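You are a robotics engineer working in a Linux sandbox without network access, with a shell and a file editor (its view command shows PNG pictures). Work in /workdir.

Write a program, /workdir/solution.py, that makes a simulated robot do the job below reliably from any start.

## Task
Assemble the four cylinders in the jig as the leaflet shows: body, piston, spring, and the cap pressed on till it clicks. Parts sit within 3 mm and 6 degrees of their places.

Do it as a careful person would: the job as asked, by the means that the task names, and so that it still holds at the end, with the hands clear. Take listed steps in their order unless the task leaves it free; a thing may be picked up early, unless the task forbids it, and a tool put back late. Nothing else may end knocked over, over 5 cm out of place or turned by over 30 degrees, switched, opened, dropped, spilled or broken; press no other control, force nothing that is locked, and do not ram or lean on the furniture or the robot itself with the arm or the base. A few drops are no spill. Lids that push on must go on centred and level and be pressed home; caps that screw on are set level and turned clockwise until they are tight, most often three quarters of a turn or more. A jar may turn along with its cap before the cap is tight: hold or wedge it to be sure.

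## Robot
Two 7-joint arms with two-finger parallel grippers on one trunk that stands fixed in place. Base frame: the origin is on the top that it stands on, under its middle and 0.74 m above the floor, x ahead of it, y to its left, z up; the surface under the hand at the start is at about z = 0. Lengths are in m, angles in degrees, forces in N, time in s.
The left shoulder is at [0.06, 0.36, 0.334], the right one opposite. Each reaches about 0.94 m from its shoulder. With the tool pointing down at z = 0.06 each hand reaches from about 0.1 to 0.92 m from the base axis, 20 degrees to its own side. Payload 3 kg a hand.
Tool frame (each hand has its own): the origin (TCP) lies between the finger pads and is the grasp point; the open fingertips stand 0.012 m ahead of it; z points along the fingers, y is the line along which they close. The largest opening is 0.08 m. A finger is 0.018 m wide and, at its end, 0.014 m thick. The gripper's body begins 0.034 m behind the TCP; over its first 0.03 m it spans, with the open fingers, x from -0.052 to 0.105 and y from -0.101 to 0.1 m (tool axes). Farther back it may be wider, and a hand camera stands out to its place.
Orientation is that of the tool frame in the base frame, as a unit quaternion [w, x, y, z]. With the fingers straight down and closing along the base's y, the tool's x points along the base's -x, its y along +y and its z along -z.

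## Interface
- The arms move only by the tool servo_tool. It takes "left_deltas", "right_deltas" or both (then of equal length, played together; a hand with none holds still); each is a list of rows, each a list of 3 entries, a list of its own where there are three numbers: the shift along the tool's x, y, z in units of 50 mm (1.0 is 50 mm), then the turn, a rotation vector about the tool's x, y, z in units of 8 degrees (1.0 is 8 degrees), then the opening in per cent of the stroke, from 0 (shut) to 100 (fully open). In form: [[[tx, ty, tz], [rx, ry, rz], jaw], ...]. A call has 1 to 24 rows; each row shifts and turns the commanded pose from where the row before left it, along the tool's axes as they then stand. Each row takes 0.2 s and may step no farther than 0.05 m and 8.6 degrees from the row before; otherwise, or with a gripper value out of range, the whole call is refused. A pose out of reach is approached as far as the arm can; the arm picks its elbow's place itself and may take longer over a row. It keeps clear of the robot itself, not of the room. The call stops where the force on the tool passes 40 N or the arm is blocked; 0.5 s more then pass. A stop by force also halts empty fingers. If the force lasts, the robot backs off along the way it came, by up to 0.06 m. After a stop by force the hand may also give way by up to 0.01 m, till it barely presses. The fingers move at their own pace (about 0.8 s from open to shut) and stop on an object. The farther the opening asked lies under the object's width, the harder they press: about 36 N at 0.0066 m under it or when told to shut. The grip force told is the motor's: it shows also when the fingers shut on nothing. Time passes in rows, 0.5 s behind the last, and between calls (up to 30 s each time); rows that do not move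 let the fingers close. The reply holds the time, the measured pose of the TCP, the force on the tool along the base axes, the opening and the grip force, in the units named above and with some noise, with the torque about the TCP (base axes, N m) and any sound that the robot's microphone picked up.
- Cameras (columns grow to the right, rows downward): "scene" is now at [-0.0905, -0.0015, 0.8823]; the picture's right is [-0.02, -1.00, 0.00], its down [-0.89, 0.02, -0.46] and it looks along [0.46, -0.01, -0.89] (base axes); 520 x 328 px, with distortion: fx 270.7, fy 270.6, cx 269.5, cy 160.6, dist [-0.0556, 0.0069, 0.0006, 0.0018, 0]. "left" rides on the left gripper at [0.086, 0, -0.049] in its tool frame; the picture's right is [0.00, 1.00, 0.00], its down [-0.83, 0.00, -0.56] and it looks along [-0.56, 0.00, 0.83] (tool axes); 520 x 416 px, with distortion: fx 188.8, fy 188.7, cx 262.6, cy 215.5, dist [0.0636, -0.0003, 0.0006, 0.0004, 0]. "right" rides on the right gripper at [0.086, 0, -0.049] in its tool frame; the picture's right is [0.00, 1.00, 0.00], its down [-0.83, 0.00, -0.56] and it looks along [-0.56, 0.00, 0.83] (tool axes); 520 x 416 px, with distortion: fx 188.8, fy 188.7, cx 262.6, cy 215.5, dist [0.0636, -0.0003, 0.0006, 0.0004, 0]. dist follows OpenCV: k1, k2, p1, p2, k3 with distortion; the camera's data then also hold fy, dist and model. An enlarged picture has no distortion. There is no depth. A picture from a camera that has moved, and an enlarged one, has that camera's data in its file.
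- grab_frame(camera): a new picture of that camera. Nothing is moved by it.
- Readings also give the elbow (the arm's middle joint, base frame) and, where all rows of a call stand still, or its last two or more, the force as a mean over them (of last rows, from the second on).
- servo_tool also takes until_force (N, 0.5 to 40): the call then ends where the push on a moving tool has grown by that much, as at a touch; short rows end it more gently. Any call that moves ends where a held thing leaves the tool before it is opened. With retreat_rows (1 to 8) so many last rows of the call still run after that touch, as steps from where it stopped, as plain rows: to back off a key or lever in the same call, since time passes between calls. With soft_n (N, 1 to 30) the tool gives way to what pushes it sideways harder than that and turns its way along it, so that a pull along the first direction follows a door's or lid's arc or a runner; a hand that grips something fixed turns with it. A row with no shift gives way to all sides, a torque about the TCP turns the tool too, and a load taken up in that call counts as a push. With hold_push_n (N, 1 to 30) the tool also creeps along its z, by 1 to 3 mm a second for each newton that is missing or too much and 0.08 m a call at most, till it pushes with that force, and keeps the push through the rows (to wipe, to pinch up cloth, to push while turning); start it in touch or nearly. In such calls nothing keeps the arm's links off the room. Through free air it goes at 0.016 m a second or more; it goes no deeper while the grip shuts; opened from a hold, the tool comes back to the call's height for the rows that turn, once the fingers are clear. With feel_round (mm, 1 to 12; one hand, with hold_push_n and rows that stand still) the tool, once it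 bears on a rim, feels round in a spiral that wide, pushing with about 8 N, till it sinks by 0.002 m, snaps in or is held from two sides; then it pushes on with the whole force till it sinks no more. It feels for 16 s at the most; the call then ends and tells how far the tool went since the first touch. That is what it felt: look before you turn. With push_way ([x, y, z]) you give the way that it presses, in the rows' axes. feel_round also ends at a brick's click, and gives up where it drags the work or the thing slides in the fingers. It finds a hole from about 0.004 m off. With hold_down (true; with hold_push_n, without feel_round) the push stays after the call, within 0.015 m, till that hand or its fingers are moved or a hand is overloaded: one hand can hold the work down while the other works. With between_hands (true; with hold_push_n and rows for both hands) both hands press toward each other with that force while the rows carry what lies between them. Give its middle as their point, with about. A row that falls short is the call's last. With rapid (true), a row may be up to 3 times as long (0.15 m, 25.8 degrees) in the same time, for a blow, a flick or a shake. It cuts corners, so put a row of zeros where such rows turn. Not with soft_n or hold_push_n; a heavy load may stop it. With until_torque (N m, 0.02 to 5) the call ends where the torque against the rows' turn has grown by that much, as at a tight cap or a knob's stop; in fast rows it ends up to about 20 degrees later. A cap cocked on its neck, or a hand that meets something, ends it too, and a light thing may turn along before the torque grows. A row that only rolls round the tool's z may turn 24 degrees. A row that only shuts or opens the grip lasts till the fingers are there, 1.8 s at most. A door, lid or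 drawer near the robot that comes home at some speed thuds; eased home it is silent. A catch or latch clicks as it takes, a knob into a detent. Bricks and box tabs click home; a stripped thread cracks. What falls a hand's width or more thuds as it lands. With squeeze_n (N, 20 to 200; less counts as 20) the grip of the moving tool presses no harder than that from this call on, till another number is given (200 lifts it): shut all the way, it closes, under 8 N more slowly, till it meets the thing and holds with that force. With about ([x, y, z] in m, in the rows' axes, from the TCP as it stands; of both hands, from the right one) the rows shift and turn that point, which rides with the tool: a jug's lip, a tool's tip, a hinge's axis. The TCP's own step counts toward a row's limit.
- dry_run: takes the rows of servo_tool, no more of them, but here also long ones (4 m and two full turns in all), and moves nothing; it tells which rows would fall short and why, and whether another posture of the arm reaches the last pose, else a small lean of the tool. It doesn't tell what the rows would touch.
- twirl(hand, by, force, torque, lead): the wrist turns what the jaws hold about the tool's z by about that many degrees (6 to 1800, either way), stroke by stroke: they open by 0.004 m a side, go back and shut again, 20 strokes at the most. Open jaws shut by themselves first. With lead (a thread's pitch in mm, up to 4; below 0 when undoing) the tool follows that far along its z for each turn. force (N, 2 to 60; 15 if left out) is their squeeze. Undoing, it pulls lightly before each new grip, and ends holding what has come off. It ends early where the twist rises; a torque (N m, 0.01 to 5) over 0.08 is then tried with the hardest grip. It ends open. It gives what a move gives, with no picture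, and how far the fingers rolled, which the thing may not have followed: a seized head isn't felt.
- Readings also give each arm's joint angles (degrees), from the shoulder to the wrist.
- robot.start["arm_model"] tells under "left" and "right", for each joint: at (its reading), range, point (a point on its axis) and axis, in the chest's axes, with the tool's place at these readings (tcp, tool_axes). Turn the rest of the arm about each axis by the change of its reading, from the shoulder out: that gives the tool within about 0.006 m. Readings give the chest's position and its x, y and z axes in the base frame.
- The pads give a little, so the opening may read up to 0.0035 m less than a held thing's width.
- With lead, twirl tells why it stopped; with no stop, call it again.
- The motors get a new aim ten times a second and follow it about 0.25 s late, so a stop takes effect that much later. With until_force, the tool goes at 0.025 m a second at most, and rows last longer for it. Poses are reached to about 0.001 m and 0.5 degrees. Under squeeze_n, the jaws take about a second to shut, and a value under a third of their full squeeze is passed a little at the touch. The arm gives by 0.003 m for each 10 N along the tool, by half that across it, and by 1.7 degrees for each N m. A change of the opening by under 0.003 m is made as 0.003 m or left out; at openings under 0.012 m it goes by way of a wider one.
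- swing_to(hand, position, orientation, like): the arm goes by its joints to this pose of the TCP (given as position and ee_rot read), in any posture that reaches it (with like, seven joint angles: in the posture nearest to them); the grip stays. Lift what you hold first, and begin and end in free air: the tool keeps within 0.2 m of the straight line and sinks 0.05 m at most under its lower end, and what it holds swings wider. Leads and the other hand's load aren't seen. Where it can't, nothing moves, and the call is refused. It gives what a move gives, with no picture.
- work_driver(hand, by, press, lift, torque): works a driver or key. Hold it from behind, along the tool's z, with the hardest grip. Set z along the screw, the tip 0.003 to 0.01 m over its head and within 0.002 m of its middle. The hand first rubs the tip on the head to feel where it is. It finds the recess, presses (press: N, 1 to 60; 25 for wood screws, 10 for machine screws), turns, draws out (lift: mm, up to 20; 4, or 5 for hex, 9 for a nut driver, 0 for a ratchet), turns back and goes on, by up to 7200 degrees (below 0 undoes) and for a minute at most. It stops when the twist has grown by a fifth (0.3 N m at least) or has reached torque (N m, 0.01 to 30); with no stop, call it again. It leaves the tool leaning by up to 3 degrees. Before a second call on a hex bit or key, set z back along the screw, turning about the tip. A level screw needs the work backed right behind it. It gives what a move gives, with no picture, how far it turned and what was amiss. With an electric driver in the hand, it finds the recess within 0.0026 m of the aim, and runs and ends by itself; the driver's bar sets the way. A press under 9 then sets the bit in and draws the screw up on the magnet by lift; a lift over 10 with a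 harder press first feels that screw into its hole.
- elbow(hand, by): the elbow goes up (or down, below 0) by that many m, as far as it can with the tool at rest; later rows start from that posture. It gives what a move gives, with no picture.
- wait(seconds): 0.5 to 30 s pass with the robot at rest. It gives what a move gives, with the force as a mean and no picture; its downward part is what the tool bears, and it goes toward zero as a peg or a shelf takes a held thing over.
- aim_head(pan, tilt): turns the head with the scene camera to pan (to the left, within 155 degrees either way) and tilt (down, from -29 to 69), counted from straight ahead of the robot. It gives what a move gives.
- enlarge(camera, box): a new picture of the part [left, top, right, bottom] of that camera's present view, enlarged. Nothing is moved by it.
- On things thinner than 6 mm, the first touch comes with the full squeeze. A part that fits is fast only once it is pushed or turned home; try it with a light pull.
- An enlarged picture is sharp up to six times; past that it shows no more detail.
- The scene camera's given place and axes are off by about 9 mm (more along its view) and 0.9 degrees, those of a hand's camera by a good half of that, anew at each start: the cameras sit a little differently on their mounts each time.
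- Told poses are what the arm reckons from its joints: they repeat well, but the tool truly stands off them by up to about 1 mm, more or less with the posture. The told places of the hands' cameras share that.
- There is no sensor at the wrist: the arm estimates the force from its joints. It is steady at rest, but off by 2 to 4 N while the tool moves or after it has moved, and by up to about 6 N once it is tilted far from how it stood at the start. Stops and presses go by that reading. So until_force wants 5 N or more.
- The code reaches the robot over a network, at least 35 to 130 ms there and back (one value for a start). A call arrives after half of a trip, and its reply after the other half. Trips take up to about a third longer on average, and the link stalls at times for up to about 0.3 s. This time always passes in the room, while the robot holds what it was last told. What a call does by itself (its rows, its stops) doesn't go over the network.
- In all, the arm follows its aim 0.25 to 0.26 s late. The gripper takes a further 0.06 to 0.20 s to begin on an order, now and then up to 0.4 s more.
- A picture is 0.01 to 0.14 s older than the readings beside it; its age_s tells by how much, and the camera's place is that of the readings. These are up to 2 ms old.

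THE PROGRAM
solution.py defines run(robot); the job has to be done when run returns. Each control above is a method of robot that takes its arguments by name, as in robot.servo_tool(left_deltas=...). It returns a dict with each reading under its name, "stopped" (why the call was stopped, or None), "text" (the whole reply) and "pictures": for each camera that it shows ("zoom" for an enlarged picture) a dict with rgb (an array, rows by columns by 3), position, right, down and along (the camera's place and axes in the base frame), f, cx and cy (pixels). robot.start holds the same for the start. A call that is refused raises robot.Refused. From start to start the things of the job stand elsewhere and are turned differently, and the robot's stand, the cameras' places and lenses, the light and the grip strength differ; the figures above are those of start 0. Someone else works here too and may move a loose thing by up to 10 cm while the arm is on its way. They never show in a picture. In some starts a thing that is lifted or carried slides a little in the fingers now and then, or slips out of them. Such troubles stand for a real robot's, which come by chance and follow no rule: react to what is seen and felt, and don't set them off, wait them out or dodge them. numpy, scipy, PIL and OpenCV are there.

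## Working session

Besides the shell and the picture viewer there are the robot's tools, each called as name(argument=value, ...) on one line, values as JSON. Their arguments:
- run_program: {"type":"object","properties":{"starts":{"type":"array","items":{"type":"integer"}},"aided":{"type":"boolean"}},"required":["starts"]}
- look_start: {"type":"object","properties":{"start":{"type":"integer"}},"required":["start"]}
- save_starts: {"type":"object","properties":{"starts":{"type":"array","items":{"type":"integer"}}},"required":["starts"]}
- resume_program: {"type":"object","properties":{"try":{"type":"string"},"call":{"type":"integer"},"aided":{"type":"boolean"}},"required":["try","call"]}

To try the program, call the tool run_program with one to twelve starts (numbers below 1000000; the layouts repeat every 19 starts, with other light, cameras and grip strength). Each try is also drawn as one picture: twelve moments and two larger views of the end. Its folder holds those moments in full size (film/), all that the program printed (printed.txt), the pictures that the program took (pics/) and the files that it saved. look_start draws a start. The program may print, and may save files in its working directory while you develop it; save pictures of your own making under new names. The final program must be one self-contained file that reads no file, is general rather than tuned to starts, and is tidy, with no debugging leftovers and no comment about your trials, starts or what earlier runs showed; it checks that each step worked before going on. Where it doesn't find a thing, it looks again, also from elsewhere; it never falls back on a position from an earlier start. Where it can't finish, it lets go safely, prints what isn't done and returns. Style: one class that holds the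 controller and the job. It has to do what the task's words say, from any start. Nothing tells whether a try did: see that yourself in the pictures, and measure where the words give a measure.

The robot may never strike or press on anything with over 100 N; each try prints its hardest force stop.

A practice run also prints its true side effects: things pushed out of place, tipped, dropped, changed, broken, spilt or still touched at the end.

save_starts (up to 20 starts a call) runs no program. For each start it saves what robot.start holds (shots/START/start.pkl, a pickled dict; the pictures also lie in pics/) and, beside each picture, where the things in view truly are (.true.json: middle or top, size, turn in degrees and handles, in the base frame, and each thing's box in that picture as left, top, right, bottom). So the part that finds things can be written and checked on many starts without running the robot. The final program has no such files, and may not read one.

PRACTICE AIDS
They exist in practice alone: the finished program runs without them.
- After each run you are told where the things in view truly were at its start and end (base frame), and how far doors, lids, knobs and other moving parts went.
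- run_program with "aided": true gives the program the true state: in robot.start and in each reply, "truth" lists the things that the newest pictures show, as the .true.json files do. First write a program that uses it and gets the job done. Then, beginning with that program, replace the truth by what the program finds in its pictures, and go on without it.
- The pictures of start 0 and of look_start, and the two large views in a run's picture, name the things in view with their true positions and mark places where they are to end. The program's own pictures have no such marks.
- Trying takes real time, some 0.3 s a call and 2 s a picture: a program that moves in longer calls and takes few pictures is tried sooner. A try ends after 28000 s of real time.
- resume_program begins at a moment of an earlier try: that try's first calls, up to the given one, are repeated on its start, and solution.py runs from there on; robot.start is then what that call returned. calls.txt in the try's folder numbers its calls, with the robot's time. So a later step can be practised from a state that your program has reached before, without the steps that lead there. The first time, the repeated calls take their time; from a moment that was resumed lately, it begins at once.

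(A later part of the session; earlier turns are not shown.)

```bash
cd /workdir; cat src/50_search.py src/20_motion.py
```

```text
    # ---------------------------------------------------------------- finding the parts

    def update_map(self, more=()):
        self.heights = with_things(self.bench, [*self.known(), *more])

    def scan(self, hand, spots, height=0.35):
        """Enlarged views of squares of the bench, each with the whole picture from the same stand."""
        self.take_turn(hand)
        self.set_jaw(hand, STROKE)
        tiles = []
        for spot in spots:
            if self.look_down(hand, spot, height, 0):
                tiles.append(self.tile(hand, spot, 0.34 * height))
                tiles[-1].whole = self.frame(hand)
        return tiles

    def tile(self, hand, spot, reach):
        """An enlarged view of a square of the bench, with the stand from which it is taken."""
        tile = self.enlarge(hand, spot + box_skin((-reach, -reach, 0), np.array([reach, reach, 0.01]), 1))
        tile.spot, tile.reach, tile.stand = spot, reach, (hand, *self.pose(hand), self.joints(hand))
        return tile

    def scan_half(self, hand, shift=(0.0, 0.0), height=0.35):
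        """Scans that side of the station on which an arm stands."""
        side = 1 if hand == "left" else -1
        spots = [on_jig(self.jig[hand], [ahead + shift[0], side * (aside + shift[1]), -STRIP_HEIGHT])
                 for k, aside in enumerate((0.06, 0.19, 0.32, 0.44)) for ahead in (-0.07, 0.08, 0.23)[::(-1) ** k]]
        return self.scan(hand, spots, height)

    def survey(self):
        """Finds the jig, calibrates both hand cameras on it, maps the bench and lists the parts."""
        for hand in HANDS:
            self.park(hand)
        rough = self.find_jig()
        self.heights = fenced(guessed_heights(rough), rough)
        self.bench = np.zeros(MAP_SHAPE, np.float32)
        tiles, hues, labels = [], [], []
        for hand in HANDS:
            self.take_turn(hand)
            labels += self.calibrate(hand, rough)
            half = self.scan_half(hand)
            hues += [bench_hue([tile.whole for tile in half], self.jig[hand])] * len(half)
            tiles += half
        jig = np.mean([self.jig[hand] for hand in HANDS], 0)
        self.bench = fenced(survey_heights([tile.whole for tile in tiles], hues), jig)
        for label in label_middles():
            colour = colour_at(labels, on_jig(jig, [label]))
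            piston = "silver piston" if colour == "black" else "black piston"
            self.wanted.append([f"{colour} body", piston, "spring", "cap"])
            self.seats.append(make_thing("seat", on_jig(jig, label + [SEAT_BEHIND_STRIP, 0, 0])))
            self.stacks.append([])
        for name in PARTS:
            self.note_parts(tiles, name)
        self.bench = with_stock(self.bench, self.parts + self.seats)
        self.tiles, self.stock = tiles, list(self.parts)

    def missing(self, name):
        """How many parts of a kind are neither in the jig nor known on the bench."""
        return sum(self.wanted, []).count(name) - sum(thing.name == name for thing in self.known())

    def known(self):
        return self.parts + sum(self.stacks, [])

    def is_new(self, thing):
        """Whether a sighting is of no known part, and not one that close looks have failed to bear out."""
        doubts = sum(other.name == thing.name and gap(thing, other) < 0.008 for other in self.doubted)
        alike = [other for other in self.known() if other.colour == thing.colour or thing.name == "spring"]
        return doubts < 3 and all(gap(thing, other) > 0.009 for other in alike)

    def is_open(self, thing):
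        """Whether a part could stand here, with what is known to stand about."""
        low = ndimage.minimum(self.bench[map_cells(middle_of(thing) + 0.015 * spokes(UP, heading(0), 8))]) < 0.06
        free = all(gap(thing, other) > 0.4 * (thing.width + other.width) + 0.004 for other in self.known())
        return low and free and thing.place[0] > 0.05 and self.is_new(thing)

    def floor_at(self, point):
        """The height of the bench, or of the tray, the jig or the fitted body, under a point."""
        for body in (stack[0] for stack in self.stacks if stack):
            if np.linalg.norm((body.place - point)[:2]) < body.width / 2:
                return body.place[2] + body.height
        if over_plate(self.jig["left"], point):
            return STRIP_HEIGHT
        return min(self.bench[map_cells(point + 0.006 * spokes(UP, heading(0), 8))].min(), TRAY_FLOOR)

    def note(self, thing):
        """Lists a part; a spring, whose height the views don't tell, is set on what is under it."""
        if thing.name == "spring":
            thing.place += UP * (self.floor_at(middle_of(thing)) - lowest(thing))
        self.parts.append(thing)
        self.update_map()

    def note_parts(self, tiles, name):
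        """Lists the missing parts of a kind that these views show standing; springs may also lie."""
        for tilt in (0, 90) if name == "spring" else [0]:
            if self.missing(name) > 0:
                for _, thing in find_parts(tiles, name, tilt, self.is_open)[:self.missing(name)]:
                    self.note(thing)

    def examine(self, hand, name, point):
        """Lists a part if close views show one near a point, however it stands or lies there."""
        yaw, around = azimuth(self.outward(hand, point)), point + 0.048 * CUBE * [1, 1, 0.4]
        if name == "spring":
            guess = make_thing(name, np.append(point[:2], self.floor_at(point)))
            thing, = self.measure(hand, [guess], 0.018, yaw, least=STRAY_SCORE) or [None]
        else:
            sides = [UP] + [UP + 0.55 * heading(yaw + way) for way in (-100, 0, 100)]
            views = [self.enlarge(hand, around) for up in sides if self.look_down(hand, point, 0.15, yaw, upward=up)]
            highest = np.clip(self.heights[map_cells(point + 0.02 * spokes(UP, heading(0), 8))].max(), 0.016, 0.06)
            thing = views and fit_fallen(views, name, point, np.arange(0.002, highest + 0.004, 0.007))
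        if thing and self.is_new(thing):
            self.note(thing)

    def search_lost(self, name, point):
        """Looks for one missing part: at what has changed since the survey, nearest first, and last on the seats."""
        missing, tiles, examined = self.missing(name), list(self.tiles), []
        stock = [thing for thing in self.stock if thing.name == name]
        while tiles and 0 < missing == self.missing(name):
            costs = [np.linalg.norm(tile.spot - point) + 0.07 * self.is_parked(tile.stand[0]) for tile in tiles]
            earlier = tiles.pop(np.argmin(costs))
            hand = earlier.stand[0]
            self.take_turn(hand)
            self.set_jaw(hand, STROKE)
            if self.travel(*earlier.stand):
                tile = self.tile(hand, earlier.spot, earlier.reach)
                for spot in fresh_spots(tile, earlier, name, self.known(), stock)[:3]:
                    looks = sum(np.linalg.norm(spot - other) < 0.02 for other in examined)
                    if self.missing(name) == missing and looks < 2:
                        examined.append(spot)
                        self.examine(hand, name, spot)
        for seat in sorted(self.seats, key=lambda seat: np.linalg.norm(seat.place - point)):
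            if 0 < missing == self.missing(name):
                self.examine(hand, name, seat.place + UP * 0.02)

    def search_all(self):
        """Looks for missing parts all over the station, from other stands than before."""
        shift, height = self.search_stands.pop(0)
        for hand in HANDS:
            if any(self.missing(name) > 0 for name in PARTS):
                tiles = self.scan_half(hand, shift, height)
                for name in PARTS:
                    self.note_parts(tiles, name)

    def measure(self, hand, things, reach, yaw, like=None, least=CLOSE_SCORE):
        """Things as they stand now, from a close view straight down; None if they aren't seen within reach."""
        first = things[0]
        if not self.look_down(hand, middle_of(first), 0.16, yaw, like):
            return None
        view = self.enlarge(hand, middle_of(first) + (0.025 + reach) * CUBE * [1, 1, 0.3])
        if first.name != "spring":
            return fit_rigid(view, things, reach)
        seen = [spring for score, spring in springs_seen(view, first, reach) if score > least and self.is_new(spring)]
        return seen[:1] or None


class Assembler:
    """Holds the controller for both arms and the job."""

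    def __init__(self, robot):
        self.robot = robot
        self.state = robot.start
        self.jaw = {hand: 100.0 for hand in HANDS}
        self.mount = {camera: np.zeros(6) for camera in HANDS + ("scene",)}
        self.jig = {}
        self.held = dict.fromkeys(HANDS)
        self.bumps, self.chance = {hand: [] for hand in HANDS}, np.random.default_rng(0)
        self.hand_skin = np.vstack([box_skin(low, high, 0.008) for low, high in HAND_BOXES])
        self.link_skin = 0.07 * unit(box_skin(-np.ones(3), np.ones(3), 0.4))
        self.bench = self.heights = np.full(MAP_SHAPE, 0.18, np.float32)
        self.tiles, self.stock, self.parts, self.doubted, self.failed_grasps = [], [], [], [], []
        self.last_seen, self.search_stands = None, list(SEARCH_STANDS)
        self.seats, self.wanted, self.stacks = [], [], []
        self.clicked, self.pressed = set(), set()
        self.seat_cost = functools.cache(self.seat_cost)
        self.lens = {camera: make_view(robot.start["pictures"][camera]) for camera in self.mount}
        self.arm = {}
        for hand in HANDS:
            model, chest = robot.start["arm_model"][hand], np.array(robot.start["chest position"])
            self.arm[hand] = SimpleNamespace(
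                at=np.radians(model["at"]), range=np.radians(model["range"]), axes=unit(np.array(model["axis"])),
                points=np.array(model["point"]) + chest, tcp=np.array(model["tcp"]) + chest,
                tool=Rotation.from_matrix(np.array(model["tool_axes"]).T).as_matrix())

    # ---------------------------------------------------------------- kinematics

    def pose(self, hand):
        w, x, y, z = self.state[f"{hand}_ee_rot"]
        return np.array(self.state[f"{hand}_position"], float), Rotation.from_quat([x, y, z, w]).as_matrix()

    def joints(self, hand):
        return np.radians(self.state[f"{hand}_joint angles"])

    def shoulder(self, hand):
        return self.arm[hand].points[0]

    def outward(self, hand, point):
        """The level vector from a hand's shoulder to a point."""
        return (np.asarray(point) - self.shoulder(hand)) * [1, 1, 0]

    def chain(self, hand, joints):
        """The tool's place and axes, and each joint's point and axis, at these joint angles."""
        arm = self.arm[hand]
        turn, shift, points, axes = np.eye(3), np.zeros(3), [], []
        for point, axis, angle in zip(arm.points, arm.axes, joints - arm.at):
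            points.append(turn @ point + shift)
            axes.append(turn @ axis)
            step = turned(axes[-1] * angle)
            turn, shift = step @ turn, step @ (shift - points[-1]) + points[-1]
        return turn @ arm.tcp + shift, turn @ arm.tool, np.array(points), np.array(axes)

    def overrun(self, hand, joints, room):
        low, high = self.arm[hand].range.T
        return joints - np.clip(joints, low + room, high - room)

    def solve(self, hand, place, axes, joints):
        """The joint angles nearest to the given ones for a tool pose, or None."""
        for _ in range(20):
            tcp, tool, points, spins = self.chain(hand, joints)
            error = np.r_[place - tcp, 0.3 * tool @ turn_between(tool, axes)]
            if np.linalg.norm(error) < 5e-4:
                return joints
            slope = np.vstack([np.cross(spins, tcp - points).T, 0.3 * spins.T])
            joints = joints + np.linalg.solve(slope.T @ slope + 2e-5 * np.eye(7), slope.T @ error)
        return None

    def strain(self, hand, joints):
        """How awkward postures are: near joint ends, with the elbow swung out or the wrist flipped."""
        over = self.overrun(hand, joints, JOINT_ROOM) / JOINT_ROOM
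        strain = 4 * np.sum(over ** 2, -1) + 1.5 * joints[..., 2] ** 2 + 0.2 * joints[..., 4] ** 2
        return np.where(self.overrun(hand, joints, JOINT_LEAST_ROOM).any(-1), np.inf, strain)

    def postures(self, hand, place, axes):
        """The easiest posture of each kind for a tool pose, as (strain, joints), from a scan of the last joint."""
        tcp, _, points, spins = self.chain(hand, np.zeros(7))
        upper, fore, wrist_to_tcp = points[3] - points[0], points[4] - points[3], tcp - points[4]
        signs = np.round(spins.sum(1))
        q7 = np.tile(np.arange(*self.arm[hand].range[6], 0.03), 2) * signs[6]
        sixth = Rotation.from_matrix(axes) * Rotation.from_euler("z", -q7[:, None])
        back = sixth.inv().apply(points[0] - place + sixth.apply(wrist_to_tcp))
        bend = (np.sum(back ** 2, 1) - upper @ upper - fore @ fore) / (2 * np.linalg.norm(upper) * np.linalg.norm(fore))
        q4 = np.arctan2(upper[0], upper[2]) - np.arctan2(fore[0], fore[2]) + np.arccos(np.clip(bend, -1, 1))
        fourth_back = -Rotation.from_euler("y", -q4[:, None]).apply(upper) - fore
        sine = -back[:, 1] / fourth_back[:, 0]
        q5 = np.arcsin(np.clip(sine, -1, 1))
        q5 = np.where(np.arange(len(q5)) < len(q5) // 2, q5, wrapped(np.pi - q5))
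        q6 = wrapped(np.arctan2(fourth_back[:, 0] * np.cos(q5), fourth_back[:, 2]) - np.arctan2(back[:, 0], back[:, 2]))
        third = (sixth * Rotation.from_euler("YZY", -np.c_[q6, q5, q4])).as_matrix()
        q3 = np.arctan(-third[:, 2, 1] / (third[:, 2, 0] + 1e-12))
        second = third @ Rotation.from_euler("z", -q3[:, None]).as_matrix()
        q1, q2 = np.arctan2(-second[:, 0, 1], second[:, 1, 1]), np.arctan2(-second[:, 2, 0], second[:, 2, 2])
        joints = np.c_[q1, q2, q3, q4, q5, q6, q7] * signs
        strain = np.where((abs(bend) < 0.97) & (abs(sine) < 1), self.strain(hand, joints), np.inf)
        kinds = np.digitize(joints[:, 4], np.radians([-70, 70]))
        best = [np.argmin(np.where(kinds == kind, strain, np.inf)) for kind in np.unique(kinds[np.isfinite(strain)])]
        return [(float(strain[k]), joints[k]) for k in sorted(best, key=lambda k: strain[k])]

    def follow(self, hand, joints, poses, room=0.7 * JOINT_LEAST_ROOM):
        """The postures along straight tool moves through these poses, or None where a joint runs out."""
        start, path = self.chain(hand, joints)[:2], [joints]
        allowed = abs(self.overrun(hand, joints, room))
        for end in poses:
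            for place, axes in between(start, end, 0.04, 15):
                joints = self.solve(hand, place, axes, joints)
                if joints is None or (abs(self.overrun(hand, joints, room)) > allowed).any():
                    return None
                path.append(joints)
            start = end
        return path

    def easiest(self, options, like=None):
        """Poses, given as (cost, hand, place, axes), each with a posture, in the order of cost and strain together."""
        order = itertools.count()
        queue = sorted((cost, next(order), hand, place, axes, None) for cost, hand, place, axes in options)
        while queue:
            cost, _, hand, place, axes, joints = heapq.heappop(queue)
            if joints is not None:
                yield hand, place, axes, joints
                continue
            for strain, joints in self.postures(hand, place, axes):
                change = abs(joints - (self.joints(hand) if like is None else like))
                total = cost + strain + 0.1 * change.max() + 0.3 * change[4]
                heapq.heappush(queue, (total, next(order), hand, place, axes, joints))

    # ---------------------------------------------------------------- motion

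    def trail(self, hand, poses, step):
        """The tool's pose and all the steps from there through these poses."""
        trail = [self.pose(hand)]
        for end in poses:
            trail += between(trail[-1], end, step, 8)
        return trail

    def rows(self, hand, poses, step):
        """The rows for servo_tool that lead through these poses."""
        rows = []
        for (last, last_axes), (place, axes) in itertools.pairwise(self.trail(hand, poses, step)):
            shift, turn = (place - last) @ last_axes, np.degrees(turn_between(last_axes, axes))
            rows.append([(shift / 0.05).tolist(), (turn / 8).tolist(), self.jaw[hand]])
        return rows

    def take_reply(self, hand, reply):
        """Keeps a move's readings, any click and where a held part has got to; tells whether it ran to its end."""
        was_holding, self.state = self.holds(hand), reply
        if re.search("heard.*(snap|click)", reply["text"]):
            self.clicked |= {k for k, seat in enumerate(self.seats) if len(self.stacks[k]) >= 3
                             and np.linalg.norm((seat.place - self.pose(hand)[0])[:2]) < 0.02}
        if was_holding:
            self.last_seen = self.pose(hand)[0]
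        return not reply["stopped"] and not re.search("out of reach|leant", reply["text"])

    def servo(self, hand, rows, **options):
        """Plays rows; tells whether they all ran."""
        return all(self.take_reply(hand, self.robot.servo_tool(**{f"{hand}_deltas": rows[first:first + 24]}, **options))
                   for first in range(0, len(rows), 24))

    def glide(self, hand, place, axes=None, step=0.03, **options):
        axes = self.pose(hand)[1] if axes is None else axes
        return self.servo(hand, self.rows(hand, [(np.asarray(place, float), axes)], step), **options)

    def swing(self, hand, place, axes, joints, splits=2):
        """Goes to a posture by the joints, in two halves if the whole is refused; tells whether it got there."""
        x, y, z, w = Rotation.from_matrix(axes).as_quat()
        try:
            reply = self.robot.swing_to(hand=hand, position=[float(v) for v in place], orientation=[w, x, y, z],
                                        like=np.degrees(joints).tolist())
            return self.take_reply(hand, reply)
        except self.robot.Refused:
            self.state, halfway = dict(self.state, stopped=None), (self.joints(hand) + joints) / 2
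        halves = [(*self.chain(hand, halfway)[:2], halfway), (place, axes, joints)]
        return splits > 0 and all(self.swing(hand, *half, splits - 1) for half in halves)

    def stay(self, hand, **options):
        return self.servo(hand, [[[0, 0, 0], [0, 0, 0], self.jaw[hand]]] * 3, **options)

    def set_jaw(self, hand, opening, **options):
        self.jaw[hand] = float(np.clip(opening / STROKE, 0, 1) * 100)
        self.stay(hand, **options)
```

```bash
cd /workdir; ls runs | tail -20; cat tr.sh; cat pm.py; ls runs/051_start175 runs/051_start175/pics | head -30; cat src/17_grasp.py
```

```text
043_start311
044_start311
045_start311
046_start311
047_start311
048_start311
049_start311
050_start311
051_start171
051_start172
051_start173
051_start174
051_start175
051_start176
051_start177
051_start178
051_start179
051_start180
051_start181
051_start311
#!/bin/bash
# tr.sh run start from to
grep -v " plan\| lower\|leave_on\|servo_tool.*changed by\|search_seats\|add_part\|REFUSED\|measure.*<seat\|line_up" /workdir/runs/$(printf %03d $1)_start$2/trace.txt | awk -v a=$3 -v b=$4 '{match($0,/#[0-9]+/); n=substr($0,RSTART+1,RLENGTH-1)+0; if(n>=a&&n<=b)print}' | grep -v " pick" | sed 's/cpu[0-9.]* //; s/ t=[0-9]*//; s/ax\[0.0, 0.0, 1.0\]/UP/g; s/, q\[[^]]*\]//; s/^ *//; s/measure\[\(left\|right\), \[<[^>]*>\], [^]]*\]/measure \1/; s/grip\[<[^>]*>,/grip[/; s/search_near\[[^]]*\]\]/search_near/; s/-> None //; s/\([0-9]\{2,\}\)\.[0-9]/\1/g' | cut -c1-${5:-200}
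import sys,glob,json,cv2,numpy as np,os
def pics(run,start):
    d=f'runs/{int(run):03d}_start{start}'
    calls=[l.split() for l in open(d+'/calls.txt')]
    pc=[(int(c[0]),float(c[1])) for c in calls if c[3] in('enlarge','grab_frame')]
    fs=sorted([f for f in glob.glob(d+'/pics/*.png') if not os.path.basename(f).startswith('000')],key=lambda f:int(os.path.basename(f).split('_')[0]))
    assert len(fs)==len(pc),(len(fs),len(pc))
    return [(n,t,f) for (n,t),f in zip(pc,fs)]
if __name__=='__main__':
    run,start,a,b=sys.argv[1:5]; cols=int(sys.argv[5]) if len(sys.argv)>5 else 4; w=1280//cols
    ims=[]
    for n,t,f in pics(run,start):
        if int(a)<=n<=int(b):
            im=cv2.imread(f); j=json.load(open(f[:-3]+'json'))
            s=w/max(im.shape[:2]); im=cv2.resize(im,None,fx=s,fy=s,interpolation=cv2.INTER_AREA); c=np.zeros((w,w,3),np.uint8); c[:im.shape[0],:im.shape[1]]=im[:w,:w]
            cv2.putText(c,f"#{n} {t:.0f}s {np.round(np.array(j['position'])*1e3).astype(int).tolist()}",(2,12),0,0.42,(0,255,255),1); ims.append(c)
    while len(ims)%cols: ims.append(np.zeros_like(ims[0]))
    cv2.imwrite('o.png',np.vstack([np.hstack(ims[i:i+cols]) for i in range(0,len(ims),cols)]))
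runs/051_start175:
calls.txt
film
film.png
log.pkl
pics
printed.txt
solution.py
trace.txt

runs/051_start175/pics:
000_left.json
000_left.png
000_right.json
000_right.png
000_scene.json
000_scene.png
004_scene.json
004_scene.png
008_left.json
008_left.png
013_left.json
013_left.png
015_left.json
015_left.png
018_left.json
018_left.png
020_left.json
020_left.png
022_left.json


def tip_depth(tilt):
    """How far the fingers' lowest corners lie under the TCP."""
    return 0.012 * np.cos(np.radians(tilt)) + 0.009 * abs(np.sin(np.radians(tilt)))


def lowest_tcp(tilt):
    """How near to the bench the TCP may come at a tilt, for the fingertips, the side block and the camera."""
    sine, cosine = np.sin(np.radians(tilt)), np.cos(np.radians(tilt))
    return max(tip_depth(tilt) + TIP_ROOM, max(0.052 * sine, -0.105 * sine) - 0.034 * cosine + 0.006)


def setting_height(held, tilt):
    """The TCP's height at which a held part touches the bench."""
    return -lowest(carried(held, np.zeros(3), tool_axes(0, tilt)))


def righting_tilt(held):
    """The tool's tilt that holds a part most nearly upright while the hand can still bring it down to the bench."""
    upright = np.degrees(np.arctan2(held.axis[0], -held.axis[2]))
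    tilt = np.clip(upright, *TILT_RANGE)
    for farther in np.linspace(tilt, upright, 1 + int(abs(upright - tilt) / 3))[1:]:
        if setting_height(held, farther) < lowest_tcp(farther):
            break
        tilt = farther
    return float(tilt)


def lean_of(axis):
    return np.degrees(np.arccos(np.clip(axis[2], -1, 1)))


def lean_left(held):
    """The angle by which a held part still leans at that tilt."""
    return lean_of(tool_axes(0, righting_tilt(held)) @ held.axis)


def can_fit(held):
    """Whether a part can go to its seat as it is held."""
    return lean_left(held) < MOST_LEAN and held.grip == PARTS[held.name][3]


def is_reversed(held):
    """Whether a body or a cap is held with its top away from the hand."""
    return held.width > 0.03 and held.axis[2] > 0.7


def handles(thing):
    """A part with its usual grip, and a toppled piston also with grips halfway down its rod and on its head."""
    if "piston" not in thing.name or stands(thing):
        return [thing]
    head_width = 2 * shape_of(thing.section)[0][:, 0].max()
    return [thing, altered(thing, grip=0.017), altered(thing, grip=0.0023, width=head_width)]


def grip_point(thing):
    return thing.place + thing.axis * thing.grip


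def handle_at(thing, place):
    return min(handles(thing), key=lambda handle: np.linalg.norm(grip_point(handle) - place))


def as_held(thing, place, axes):
    """A part in the frame of a tool that shuts on it here; a spring is counted whichever end up suits best."""
    held = in_tool(thing, place, axes)
    reversal = altered(held, place=held.place + held.axis * held.height, axis=-held.axis)
    return min(held, reversal, key=lean_left) if thing.name == "spring" else held


def span_of(held):
    """How wide a held part is between the fingers; a spring may lie askew there."""
    askew = abs(held.axis[1]) * (held.name == "spring")
    return held.width * np.sqrt(max(1 - askew ** 2, 0)) + held.height * askew


def sweep_of(thing, place, axes):
    """How far a finger pushes a part along when the tool shuts on it at this pose."""
    return abs((grip_point(thing) - place) @ axes[:, 1])


def opening_for(thing, place, axes):
    return round(thing.width + JAW_ROOM + 2 * sweep_of(thing, place, axes), 3)


def righting_cost(held):
    """How much is left to do, and how far the part has to fall, before it stands upright."""
    tilt = righting_tilt(held)
    fall = max(lowest_tcp(tilt) - setting_height(held, tilt), 0)
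    return 9 if is_reversed(held) else np.interp(lean_left(held), (22, 54, 100, 180), (0, 8, 9, 20)) + 600 * fall


def grasps(thing):
    """Tool poses that take a part: (cost, place, axes, part as held).

    One that can't right it may still move it into the open. Out of a corner, one finger sweeps a spring to the middle.
    """
    grip, is_spring = grip_point(thing), thing.name == "spring"
    tips, fingers = max(grip[2] - 0.006, max(lowest(thing), 0) + TIP_ROOM), finger_skin(thing.width + 0.002)
    nudges = [(0, 0, 0), (0, 0, 0.004), (-0.003, 0, 0), (0.003, 0, 0)]
    nudges += [] if stands(thing) else [(-0.007, 0, 0), (0.007, 0, 0)]
    sweeps = [(0.007, aside, 0) for aside in (-0.026, -0.014, 0, 0.014, 0.026) if is_spring]
    for turn, tilt, (shift, aside, lift) in [*itertools.product(range(0, 360, 15), (0, -10, -20, 15, 30, 42), nudges),
                                             *itertools.product(range(0, 360, 5), [42], sweeps)]:
        yaw = azimuth(thing.axis) + turn
        place, axes = np.append(grip[:2], tips + tip_depth(tilt) + lift) + heading(yaw) * shift, tool_axes(yaw, tilt)
        askew, off_middle = abs(axes[:, 1] @ thing.axis), abs((grip - place) @ axes[:, 0])
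        if off_middle < 0.0088 and (is_spring or askew < 0.3 and not is_inside(thing, place + fingers @ axes.T).any()):
            held = as_held(thing, place, axes)
            cost = abs(tilt) / 30 + righting_cost(held) + (3 if is_spring else 10) * askew * (askew < 0.99)
            cost += 250 * abs(shift) + (250 if stands(thing) else 600) * lift + 30 * np.sqrt(abs(aside))
            yield cost, place + axes[:, 1] * aside, axes, held
```

```bash
cd /workdir; grep -n "insert\|confirm" runs/051_start175/trace.txt | cut -c1-170 | tail -22
```

```text
15:  #125-132 t=168 cpu0.8 insert[right, 0] -> True
27:  #145-152 t=200 cpu0.7 insert[right, 1] -> True
40:  #163-170 t=229 cpu0.7 insert[right, 2] -> True
53:  #181-188 t=258 cpu0.8 insert[right, 3] -> True
66:  #199-206 t=288 cpu0.6 insert[right, 0] -> True
88:  #241-248 t=363 cpu0.9 insert[left, 1] -> True
100:  #259-266 t=392 cpu0.8 insert[left, 2] -> True
112:  #277-286 t=423 cpu1.0 insert[left, 3] -> True
124:  #307-316 t=484 cpu0.9 insert[right, 0] -> True
136:  #329-336 t=518 cpu0.5 insert[right, 1] -> True
148:  #351-358 t=559 cpu0.6 insert[left, 2] -> True
161:  #369-376 t=589 cpu0.6 insert[left, 3] -> True
257:  #1179-1186 t=1487 cpu0.9 insert[left, 0] -> True
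274:  #1217-1224 t=1560 cpu0.9 insert[left, 1] -> True
290:  #1249-1256 t=1612 cpu0.9 insert[left, 2] -> True
```

```bash
cd /workdir; sed -n 149,175p runs/051_start175/trace.txt | cut -c1-220; python3 pm.py 51 175 360 400 4
```

```text
  #358-361 t=562 cpu0.1 leave_on[left, 2] -> None
#339-361 t=562 cpu3.1 add_part[2] -> None stacks [3, 3, 3, 2] clicked []
    #361-361 t=562 cpu1.0 plan_grasp -> [left, [444.4, -217.7, 20.2], R(yaw -120 tilt 15), q[60, 55, -1, 81, -15, 53, -51]]
    #361-363 t=565 cpu0.3 measure[left, [<spring [444.4, -217.7, 0.0] ax[0.0, 0.0, 1.0]>], 0.0180, -120.0000, q[60, 55, -1, 81, -15, 53, -51]] -> [<spring [446.9, -216.4, 0.0] ax[0.0, 0.0, 1.0]>] | off truth [0.9, -0.4, 
    #363-363 t=565 cpu0.7 plan_grasp -> [left, [446.9, -216.4, 20.2], R(yaw -30 tilt 15), q[54, 58, 1, 72, 6, 63, 21]]
      #365-367 t=576 cpu0.0 lower -> 0.0008 F=[0.1, 0.6, -0.8]
    #363-369 t=579 cpu0.1 grip[<spring [446.9, -216.4, 0.0] ax[0.0, 0.0, 1.0]>, left, [446.9, -216.4, 20.2], R(yaw -30 tilt 15), q[54, 58, 1, 72, 6, 63, 21]] -> None held <spring [-5.2, -0.0, 20.3] ax[0.26, 0.0, -0.97]> 
  #361-369 t=579 cpu2.1 pick[<spring [444.4, -217.7, 0.0] ax[0.0, 0.0, 1.0]>, 3] -> left held <spring [-5.2, -0.0, 20.3] ax[0.26, 0.0, -0.97]> holds True
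    #369-371 t=580 cpu0.2 measure[left, [<black body [298.5, -71.6, 14.0] ax[0.0, 0.0, 1.0]>, <silver piston [298.5, -71.6, 17.0] ax[0.0, 0.0, 1.0]>], 0.0060, -59.9696, q[61, 25, 0, 127, 0, 43, 1]] -> [<black body [298.7
    #372-373 t=583 cpu0.1 line_up -> [298.7, -71.9, 14.0] held <spring [-5.2, 0.8, 20.3] ax[0.26, 0.0, -0.97]> holds True | off truth [1.4, -1.5, -8.3] tilt 0 was <spring [-5.2, -0.0, 20.3] ax[0.26, 0.0, -0.97]> shift [-
  #376 servo_tool t=588.8 left p=[0.297, -0.0727, 0.0685] F=[0.8, -0.3, 3.1] op=0.0125/24.6 q=[ 45.  25.  16. 127. -10.  44.   8.] stop=stopped in row 16 (left hand): the force on the tool changed by as muc []
    #374-376 t=589 cpu0.0 lower -> 0.0075 F=[0.8, -0.3, 3.1]
  #369-376 t=589 cpu0.6 insert[left, 3] -> True
  #376-384 t=602 cpu0.4 leave_on[left, 3] -> None
  #384-393 t=615 cpu0.4 search_seats[left, spring, [296.9, -72.6, 68.2]] -> None stacks [3, 3, 3, 2] clicked []
      #402-404 t=632 cpu0.3 measure[right, [<spring [441.7, -217.5, 0.0] ax[0.0, 0.0, 1.0]>], 0.0180, 20.4624] -> None
    #402-404 t=632 cpu0.3 examine[right, spring, [441.7, -217.5, 15.0]] -> None nothing
      #416-418 t=648 cpu0.3 measure[right, [<spring [445.7, -215.4, 0.0] ax[0.0, 0.0, 1.0]>], 0.0180, 20.5375] -> None
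    #416-418 t=648 cpu0.3 examine[right, spring, [445.7, -215.4, 15.0]] -> None nothing
      #480-482 t=735 cpu0.3 measure[left, [<spring [298.7, -71.9, 39.0] ax[0.0, 0.0, 1.0]>], 0.0180, -61.0775] -> None
    #480-482 t=735 cpu0.3 examine[left, spring, [298.7, -71.9, 34.0]] -> None nothing
      #482-484 t=737 cpu0.3 measure[left, [<spring [298.0, -3.8, 39.0] ax[0.0, 0.0, 1.0]>], 0.0180, -56.8113] -> None
    #482-484 t=737 cpu0.3 examine[left, spring, [298.0, -3.8, 34.0]] -> None nothing
      #484-486 t=738 cpu0.3 measure[left, [<spring [296.3, 64.1, 39.0] ax[0.0, 0.0, 1.0]>], 0.0180, -51.3990] -> None
    #484-486 t=738 cpu0.3 examine[left, spring, [296.3, 64.1, 34.0]] -> None nothing
      #486-488 t=740 cpu0.3 measure[left, [<spring [297.0, 131.6, 39.0] ax[0.0, 0.0, 1.0]>], 0.0180, -43.9534] -> None
    #486-488 t=740 cpu0.3 examine[left, spring, [297.0, 131.6, 34.0]] -> None nothing
```

View /workdir/o.png

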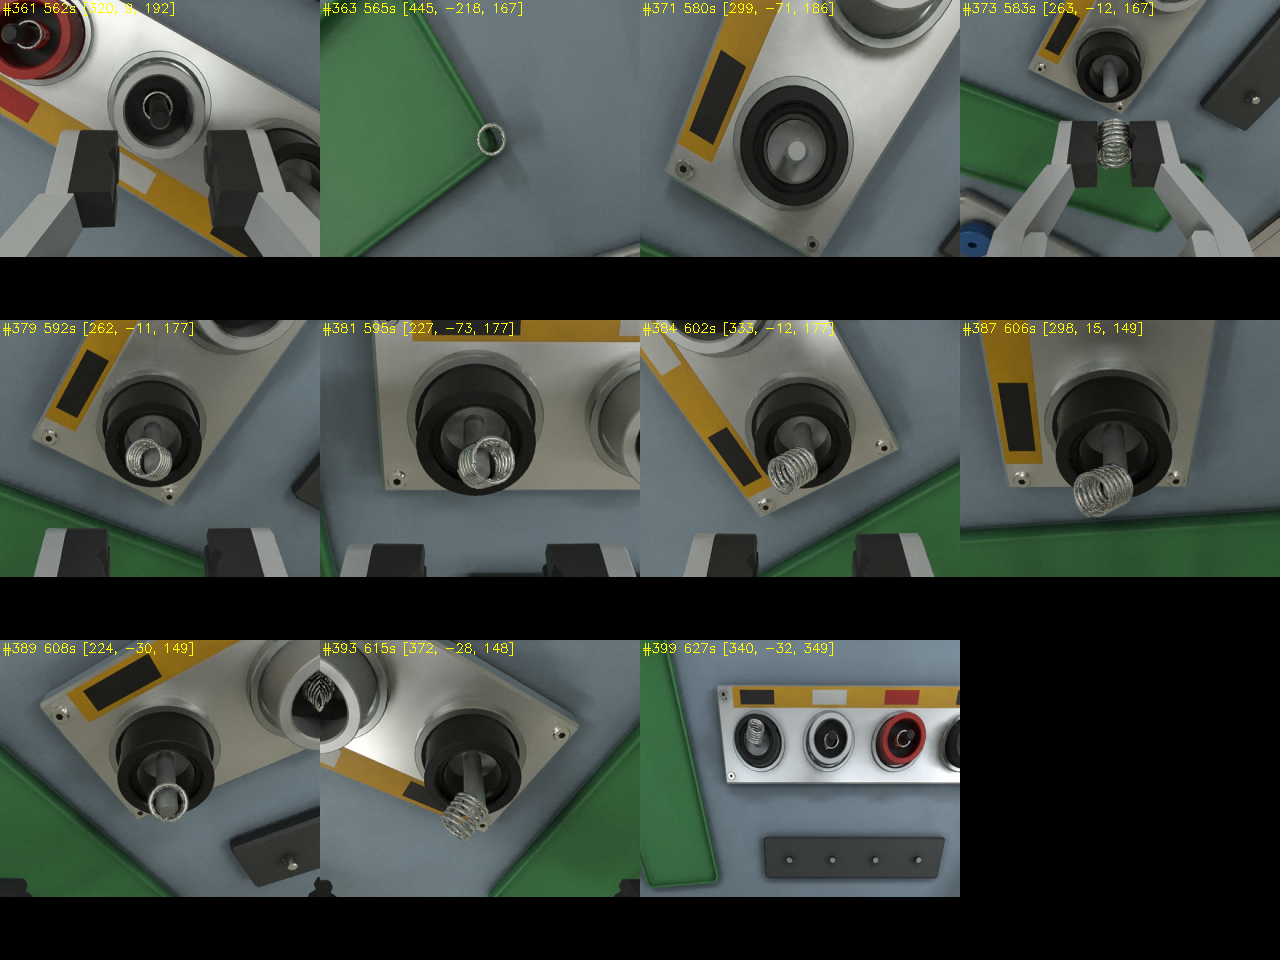

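```bash
cd /workdir; ls -lt dev | head; cat dev/trace.py | head -80; cat dev/log.py | head -40; sed -n 1,3p runs/051_start175/calls.txt; sed -n 383,395p runs/051_start175/calls.txt | cut -c1-150
```

```text
total 72
-rw-r--r-- 1 agent agent   491 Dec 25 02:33 probe.py
-rw-r--r-- 1 agent agent  5476 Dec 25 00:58 trace.py
-rw-r--r-- 1 agent agent  1034 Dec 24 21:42 flip.py
-rw-r--r-- 1 agent agent  4889 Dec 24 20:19 log.py
-rw-r--r-- 1 agent agent  3721 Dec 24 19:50 drops.py
-rw-r--r-- 1 agent agent 22697 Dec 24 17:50 stuck.py
-rw-r--r-- 1 agent agent  1234 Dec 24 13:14 feel.py
-rw-r--r-- 1 agent agent  5079 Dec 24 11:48 manip1.py
-rw-r--r-- 1 agent agent  1431 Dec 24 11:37 survey2.py
SLIP = 0


NAMES={'black cylinder body':'black body','red cylinder body':'red body','silver cylinder body':'silver body','small silver piston':'silver piston','large black piston':'black piston','return spring':'spring','blue end cap':'cap'}
def short(x):
    if isinstance(x, SimpleNamespace) and hasattr(x, 'section'):
        return f"<{x.name} {np.round(x.place*1e3,1).tolist()} ax{np.round(x.axis,2).tolist()}>"
    if isinstance(x, np.ndarray) and x.shape == (3, 3):
        return f"R(yaw {azimuth(np.cross(x[:,1],UP)):.0f} tilt {np.degrees(np.arcsin(x[2,0])):.0f})"
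    if isinstance(x, np.ndarray) and x.shape == (7,): return 'q' + str(np.round(np.degrees(x)).astype(int).tolist())
    if isinstance(x, np.ndarray) and x.shape == (3,): return str(np.round(x * 1e3, 1).tolist())
    if isinstance(x, (list, tuple)): return '[' + (', '.join(map(short, x)) if len(x) < 6 else f'{len(x)} items') + ']'
    if isinstance(x, float): return f'{x:.4f}'
    return str(x)[:30]


def run(robot):
    R = (Slipping if SLIP else Logged)(robot); a = Assembler(R); R.a = a; depth = [0]
    def plain(x):
        if isinstance(x, SimpleNamespace): return x if hasattr(x, 'section') else None
        if isinstance(x, (list, tuple)): return [plain(y) for y in x] if len(x) < 20 else None
        return x if isinstance(x, (str, float, int, bool, np.ndarray, np.bool_)) else None
    def vs_truth(th):
        c = [t for t in R.truth if NAMES.get(t['name']) == th.name]
        if not c: return ''
        t = min(c, key=lambda t: np.linalg.norm(t['centre'] - middle_of(th)))
        return f" | off truth {np.round((middle_of(th) - t['centre']) * 1e3, 1).tolist()} tilt {t['tilt']}"
    def wrap(name, quiet=False):
        f = getattr(a, name)
        def g(*args, **kw):
            tag, n0 = R.tag, R.n; R.tag = name; depth[0] += 1; t0 = time.process_time()
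            given = copy.deepcopy(plain(list(args))); text = short(list(args)) if name not in ('plan_grasp', 'calibrate') else ''
            before = copy.deepcopy(a.held); count = len(a.parts)
            try: out = f(*args, **kw)
            except Exception:
                traceback.print_exc(file=sys.stdout); raise
            finally: depth[0] -= 1; R.tag = tag
            more = ''
            if name == 'measure' and out: more = vs_truth(out[0])
            if name in ('line_up', 'grip', 'pick'):
                h = out if name == 'pick' else args[0] if name == 'line_up' else args[1]
                more = f" held {short(a.held[h])} holds {a.holds(h)}" + (vs_truth(carried(a.held[h], *a.pose(h))) if a.held[h] and name == 'line_up' else '')
                if name == 'line_up': text = ''; more += f" was {short(before[h])} shift {short(out - a.seats[args[1]].place)}"
            if name == 'lower': text = ''; more = f" F={a.state[args[0] + '_ft_force']}"
            if name in ('add_part', 'press', 'search_seats'): more = f" stacks {[len(s) for s in a.stacks]} clicked {sorted(a.clicked)}"
            if name == 'search_all': more = f' missing {[n for n in PARTS if a.missing(n)]}'
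            if name == 'examine': more = ' ' + short(a.parts[-1]) + vs_truth(a.parts[-1]) if len(a.parts) > count else ' nothing'
            if name == 'search_lost': more = ' found' if len(a.parts) > count else ' NOT FOUND' if a.missing(args[0]) else ''
            if name == 'put_down': more = f' held {short(before[args[0]])} tilt {righting_tilt(before[args[0]]):.0f} lean {lean_left(before[args[0]]):.0f} at {short(a.last_seen)}'
            if name == 'calibrate': R.note(hand=args[0], mount=a.mount[args[0]], jig=a.jig[args[0]])
            if name == 'survey':
                R.note(bench=a.bench.astype(np.float16), parts=a.parts); print('wanted', [w[0] for w in a.wanted], 'missing', {n: a.missing(n) for n in PARTS if a.missing(n)})
            R.note(call=name, n0=n0, args=given, out=plain(out), held=before, stacks=copy.deepcopy(a.stacks), seats=copy.deepcopy(a.seats), parts=copy.deepcopy(a.parts))
            if not quiet or not out:
                print('  ' * depth[0] + f"#{n0}-{R.n} t={R.last['time']:.0f} cpu{time.process_time() - t0:.1f} {name}{text} -> {short(out) if name != 'calibrate' else len(out)}{more}", flush=True)
            if name in EVENTS and (name != 'measure' or not out) or 'NOT F' in more or 'nothing' in more or name == 'grip' and not a.holds(args[1]):
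                events.append(f"{name[:8]}@{n0}")
            return out
        setattr(a, name, g)
    events = []; EVENTS = 'search_all measure put_down ease_off pass_over'.split()
    for name in 'pass_over survey calibrate search_lost examine search_all measure plan_grasp lower pick grip line_up put_down insert leave_on search_seats press add_part ease_off'.split(): wrap(name)
    for name in 'travel look_down come_over scan'.split(): wrap(name, True)
    out = open('trace.txt', 'w'); real = sys.stdout; sys.stdout = out
    try:
        if 'flip_some' in globals(): a.assemble = lambda: flip_some(a, R)
        a.work()
    except Exception:
        traceback.print_exc(file=out); traceback.print_exc(file=real)
    finally:
        sys.stdout = real; out.close()
    print(*[l for l in open('trace.txt') if l.startswith(('Not done', 'Stopped', 'While'))], end='')
    for e in vars(R).get('slips', []): print('  slip', *e)
    print('stacks', [len(s) for s in a.stacks], 'pressed', sorted(a.pressed), 'calls', R.n, 'pics', R.pics, 'time', R.last['time'], 'bumps', sum(map(len, a.bumps.values())), *events)


import copy, pickle, sys, time, traceback
np.set_printoptions(precision=4, suppress=True, linewidth=200)


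class Logged:
    def __init__(self, robot):
        self._r = robot; self.start = robot.start; self.Refused = robot.Refused
        self.tag = ''; self.last = robot.start; self.n = 0; self.truth = []; self.out = open('log.pkl', 'wb'); self.verbose = False
        self.t0 = time.time(); self.pics = 0

    def note(self, **kw):
        pickle.dump(dict(note=True, n=self.n, **kw), self.out); self.out.flush()

    def __getattr__(self, name):
        def call(**kw):
            self.n += 1
            try:
                r = getattr(self._r, name)(**kw)
            except self.Refused as e:
                print(f'  #{self.n} {name} REFUSED {e}'); raise
            if name == 'dry_run':
                return r
            if r.get('truth') is not None and r.get('pictures'):
                self.truth = r['truth']
            if 'left_position' in r:
                self.last = r
                pickle.dump(dict(reply=True, n=self.n, what=name, state={a: b for a, b in r.items() if a not in ('pictures', 'arm_model', 'truth')}), self.out)
                extra = [l for l in r['text'].split('\n') if not l.startswith(('left', 'right', 'chest', 'head', 'time', 'truth', 'stops so far', 'hardest press'))]
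                h = kw.get('hand') or ('left' if 'left_deltas' in kw else 'right')
                if r['stopped'] or extra or self.verbose:
                    print(f'  #{self.n} {name} t={r["time"]} {h} p={r[h+"_position"]} F={r[h+"_ft_force"]} op={r[h+"_opening"]}/{r[h+"_grip_force"]} q={np.round(r[h+"_joint angles"])} stop={str(r["stopped"])[:70]} {[e[:200] for e in extra if not e.startswith("stopped in row")]}')
            for k, p in (r.get('pictures') or {}).items():
                self.pics += 1
                p = dict(p); p['rgb'] = cv2.imencode('.png', np.asarray(p['rgb']))[1]
                pickle.dump(dict(n=self.n, tag=self.tag, cam=kw.get('camera'), box=kw.get('box'), pic=p, truth=r.get('truth'),
                                 state={a: b for a, b in self.last.items() if a not in ('pictures', 'text', 'arm_model', 'truth')}), self.out)
                self.out.flush()
            return r
1 3.1 s servo_tool
2 6.6 s servo_tool
3 6.8 s grab_frame
383 602.4 s servo_tool
384 602.5 s enlarge
385 604.3 s servo_tool
386 605.9 s servo_tool
387 606.0 s enlarge
388 608.3 s servo_tool
389 608.4 s enlarge
390 609.8 s servo_tool
391 613.4 s swing_to
392 614.8 s servo_tool
393 614.9 s enlarge
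394 616.2 s servo_tool
395 619.1 s swing_to
```

```bash
cd /workdir; cat src/30_travel.py; grep -n "def make_thing" -A12 src/*.py; cat sub.py
```

```text
    # ---------------------------------------------------------------- travel

    def tool_room(self, place, axes, skin):
        """How far points of the tool stay over the things on the bench and off the arms' feet."""
        points = place + skin @ axes.T
        room = np.min(points[:, 2] - self.heights[map_cells(points)])
        low = points[points[:, 2] < 0.45, :2]
        for hand in HANDS:
            room = min(room, 2 * (np.linalg.norm(low - self.shoulder(hand)[:2], axis=1).min(initial=1) - FOOT_RADIUS))
        return room

    def arm_room(self, hand, joints):
        """How far the elbow, forearm and wrist stay off the bench, the walls and the other arm's foot."""
        points, spins = self.chain(hand, joints)[2:]
        elbow, wrist = points[3], points[4]
        middles = np.array([elbow - 0.05 * spins[3], elbow + 0.05 * spins[3], (elbow + wrist) / 2,
                            wrist - 0.08 * spins[5], wrist, wrist + 0.08 * spins[5], points[6]])
        skin = (middles[:, None] + self.link_skin).reshape(-1, 3)
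        foot = self.shoulder(other_hand(hand))[:2]
        return min(np.min(skin[:, 2] - self.heights[map_cells(skin)]),
                   np.linalg.norm(skin[:, :2] - foot, axis=1).min() - FOOT_RADIUS)

    def rooms(self, hand, path):
        """The room of the tool with its load, and of the arm, at each posture; none where the arm has met something."""
        load = [skin_of(self.held[hand])[::7]] if self.held[hand] else []
        skin = np.vstack([self.hand_skin, finger_skin(self.state[f"{hand}_opening"])] + load)
        for joints in path:
            bumped = any(abs(joints - bump).max() < 0.15 for bump in self.bumps[hand])
            yield self.tool_room(*self.chain(hand, joints)[:2], skin), self.arm_room(hand, joints) - bumped

    def is_clear(self, hand, path, margin):
        """Whether the tool keeps a margin, and the arm some room, all along a path of postures."""
        return all(tool > margin and arm > 0 for tool, arm in self.rooms(hand, in_fine_steps(path)))

    def gate(self, hand, place, height, radius):
        """A place raised to a height; with a radius, also drawn in to easy reach and kept so far off the arms' feet."""
        outward = self.outward(hand, place)
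        place = place - unit(outward) * max(np.linalg.norm(outward) - EASY_REACH, 0) * (radius > 0)
        outward = min((self.outward(arm, place) for arm in HANDS), key=np.linalg.norm)
        return place + UP * max(height - place[2], 0) + unit(outward) * max(radius - np.linalg.norm(outward), 0)

    def lane(self, hand, joints, height, radius, strict=True):
        """Poses that lead from a posture up and out to its gate, and the posture there; None if there is no way."""
        place, axes = self.chain(hand, joints)[:2]
        radii = np.unique(np.maximum(radius, (0, 0.28, 0.32, 0.37, 0.42)))
        for radius, knee in itertools.product(radii, (0.045, 0.02, 0.0)):
            poses = [(self.gate(hand, place, min(height, place[2] + knee), 0), axes),
                     (self.gate(hand, place, height, radius), axes)]
            path = self.follow(hand, joints, poses, 0.7 * JOINT_LEAST_ROOM * strict)
            if path and (not strict or self.strain(hand, path[-1]) < 4 and self.is_clear(hand, path[1:], 0.0)):
                return poses, path[-1]
        return None

    def route(self, hand, now, joints):
        """A clear way between two postures: poses to leave by, the posture to swing to (or None), poses to end by."""
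        goal, drift = self.chain(hand, joints)[:2], 0.2 if joints is PARKED else 0.6

        def suits(poses, margin):
            path = self.follow(hand, now, poses)
            fits = path and self.strain(hand, path[-1]) < self.strain(hand, joints) + 0.5
            return fits and abs(path[-1] - joints).max() < drift and self.is_clear(hand, path, margin)

        if abs(now - joints).max() < 1.3 and suits([goal], 0.008):
            return [goal], None, []
        for height, radius in ((0.11, 0), (0.15, 0), (0.15, 0.26), (0.22, 0.26), (0.3, 0.32), (0.36, 0.37)):
            out = self.lane(hand, now, height, radius) or self.lane(hand, now, height, radius, strict=False)
            back = self.lane(hand, joints, height, radius)
            if out is None or back is None:
                continue
            sweep = np.linspace(out[1], back[1], 2 + int(abs(back[1] - out[1]).max() / 0.12))
            if not self.is_clear(hand, sweep, 0.015):
                continue
            across, ending = [self.chain(hand, step)[:2] for step in sweep[1:-1]], back[0][::-1] + [goal]
            if abs(back[1] - out[1]).max() < 1.8 and suits(out[0] + across + ending, 0.0):
                return out[0] + across + ending, None, []
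            if height > 0.12:
                return out[0], back[1], ending
        return None

    def take_route(self, hand, place, axes, joints):
        """Follows a clear way to a pose, if there is one; tells whether the arm got there in about that posture."""
        route = self.route(hand, self.joints(hand), joints)
        if route is not None:
            leaving, posture, ending = route
            (ending or leaving)[-1] = (place, axes)
            if self.run_through(hand, leaving) and ending and self.swing_through(hand, *ending[0], posture):
                self.run_through(hand, ending)
        return np.linalg.norm(self.pose(hand)[0] - place) < 0.004 and abs(self.joints(hand) - joints).max() < 0.8

    def travel(self, hand, place, axes, joints):
        """Takes the tool to a pose in that posture, over what stands between; at need by way of the parked posture."""
        bumps = len(self.bumps[hand])
        for direct in (True, True, False):
            if not direct and (self.is_parked(hand) or not self.route(hand, PARKED, joints) or not self.withdraw(hand)):
                break
            if self.take_route(hand, place, axes, joints):
                return True
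            if len(self.bumps[hand]) > bumps:
                break
        return False

    def has_bumped(self, hand):
        """Whether the last move met something; that posture is shunned from then on."""
        bumped = re.search("blocked|passed its limit", str(self.state["stopped"]))
        if bumped:
            self.bumps[hand].append(self.joints(hand))
        return bool(bumped)

    def run_through(self, hand, poses):
        """Follows poses; an arm that meets something goes a little way back as it came."""
        trail = self.trail(hand, poses, 0.04)
        if self.servo(hand, self.rows(hand, poses, 0.04)):
            return True
        if self.has_bumped(hand):
            place, axes = self.pose(hand)
            nearest = np.argmin([np.linalg.norm(np.r_[place - step_place, 0.3 * turn_between(axes, step_axes)])
                                 for step_place, step_axes in trail])
            self.servo(hand, self.rows(hand, trail[max(nearest - 3, 0):max(nearest, 1)][::-1], 0.03))
        return False

    def swing_through(self, hand, place, axes, joints):
        """Swings to a posture; an arm that meets something swings back."""
        start = (*self.pose(hand), self.joints(hand))
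        if self.swing(hand, place, axes, joints):
            return True
        if self.has_bumped(hand):
            self.swing(hand, *start)
        return False

    def ease_off(self, hand):
        """Gets a little out of a tight spot: straight up while low, else by the small swing that leaves most room."""
        (place, axes), now = self.pose(hand), self.joints(hand)
        if place[2] < 0.25 and self.run_through(hand, [(place + UP * 0.05, axes)]):
            return
        ways = unit(self.chance.normal(size=(150, 7)) + 2 * unit(PARKED - now))
        ends = [joints for joints in now + 0.45 * ways if not self.overrun(hand, joints, 0.02).any()]
        merits = [np.minimum(list(self.rooms(hand, np.linspace(now, joints, 4)[1:])), 0.03).sum()
                  + 0.1 * min(self.chain(hand, joints)[0][2], 0.4) - 0.02 * np.linalg.norm(joints - PARKED)
                  for joints in ends]
        for k in np.argsort(merits)[-1:]:
            self.swing_through(hand, *self.chain(hand, ends[k])[:2], ends[k])

    def withdraw(self, hand):
        """Raises an arm over its own foot, out of the other's way and the head camera's; tells whether it is there."""
        for _ in range(10):
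            if self.is_parked(hand) or self.take_route(hand, *self.chain(hand, PARKED)[:2], PARKED):
                return True
            self.ease_off(hand)
        return False

    def clear_ones(self, options, margin, like=None):
        return (choice for choice in self.easiest(options, like) if self.is_clear(choice[0], [choice[3]], margin))

    def go_to_best(self, options, margin=0.01, like=None):
        """Goes to the easiest of some poses that is clear."""
        return any(self.travel(*choice) for choice in itertools.islice(self.clear_ones(options, margin, like), 5))

    def is_parked(self, hand):
        return abs(self.joints(hand) - PARKED).max() < 0.3

    def park(self, hand):
        if not self.withdraw(hand):
            raise RuntimeError(f"the {hand} arm could not be raised out of the way")

    def take_turn(self, hand):
        self.park(other_hand(hand))
src/14_shapes.py:23:def make_thing(name, place, axis=UP):
src/14_shapes.py-24-    """A part, or a seat, by the middle of its foot and its axis."""
src/14_shapes.py-25-    section, colour, face, grip, width = PARTS.get(name, (name,) + (None,) * 4)
src/14_shapes.py-26-    height = round(shape_of(section)[0][:, 1].max(), 3)
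src/14_shapes.py-27-    return SimpleNamespace(name=name, section=section, colour=colour, face=face, grip=grip, width=width,
src/14_shapes.py-28-                           height=height, place=np.array(place, float), axis=unit(axis))
src/14_shapes.py-29-
src/14_shapes.py-30-
src/14_shapes.py-31-def altered(thing, **changes):
src/14_shapes.py-32-    return SimpleNamespace(**vars(thing) | changes)
src/14_shapes.py-33-
src/14_shapes.py-34-
src/14_shapes.py-35-def middle_of(thing):
def sub(p,*pairs):
    p='/workdir/src/'+p if '/' not in p else p
    s=open(p).read()
    for a,b in pairs:
        assert s.count(a)==1,(p,a,s.count(a)); s=s.replace(a,b)
    open(p,'w').write(s)
def between(p,a,b,new):
    p='/workdir/src/'+p if '/' not in p else p
    s=open(p).read(); i=s.index(a); j=s.index(b,i) if b else len(s)
    open(p,'w').write(s[:i]+new+s[j:])
```

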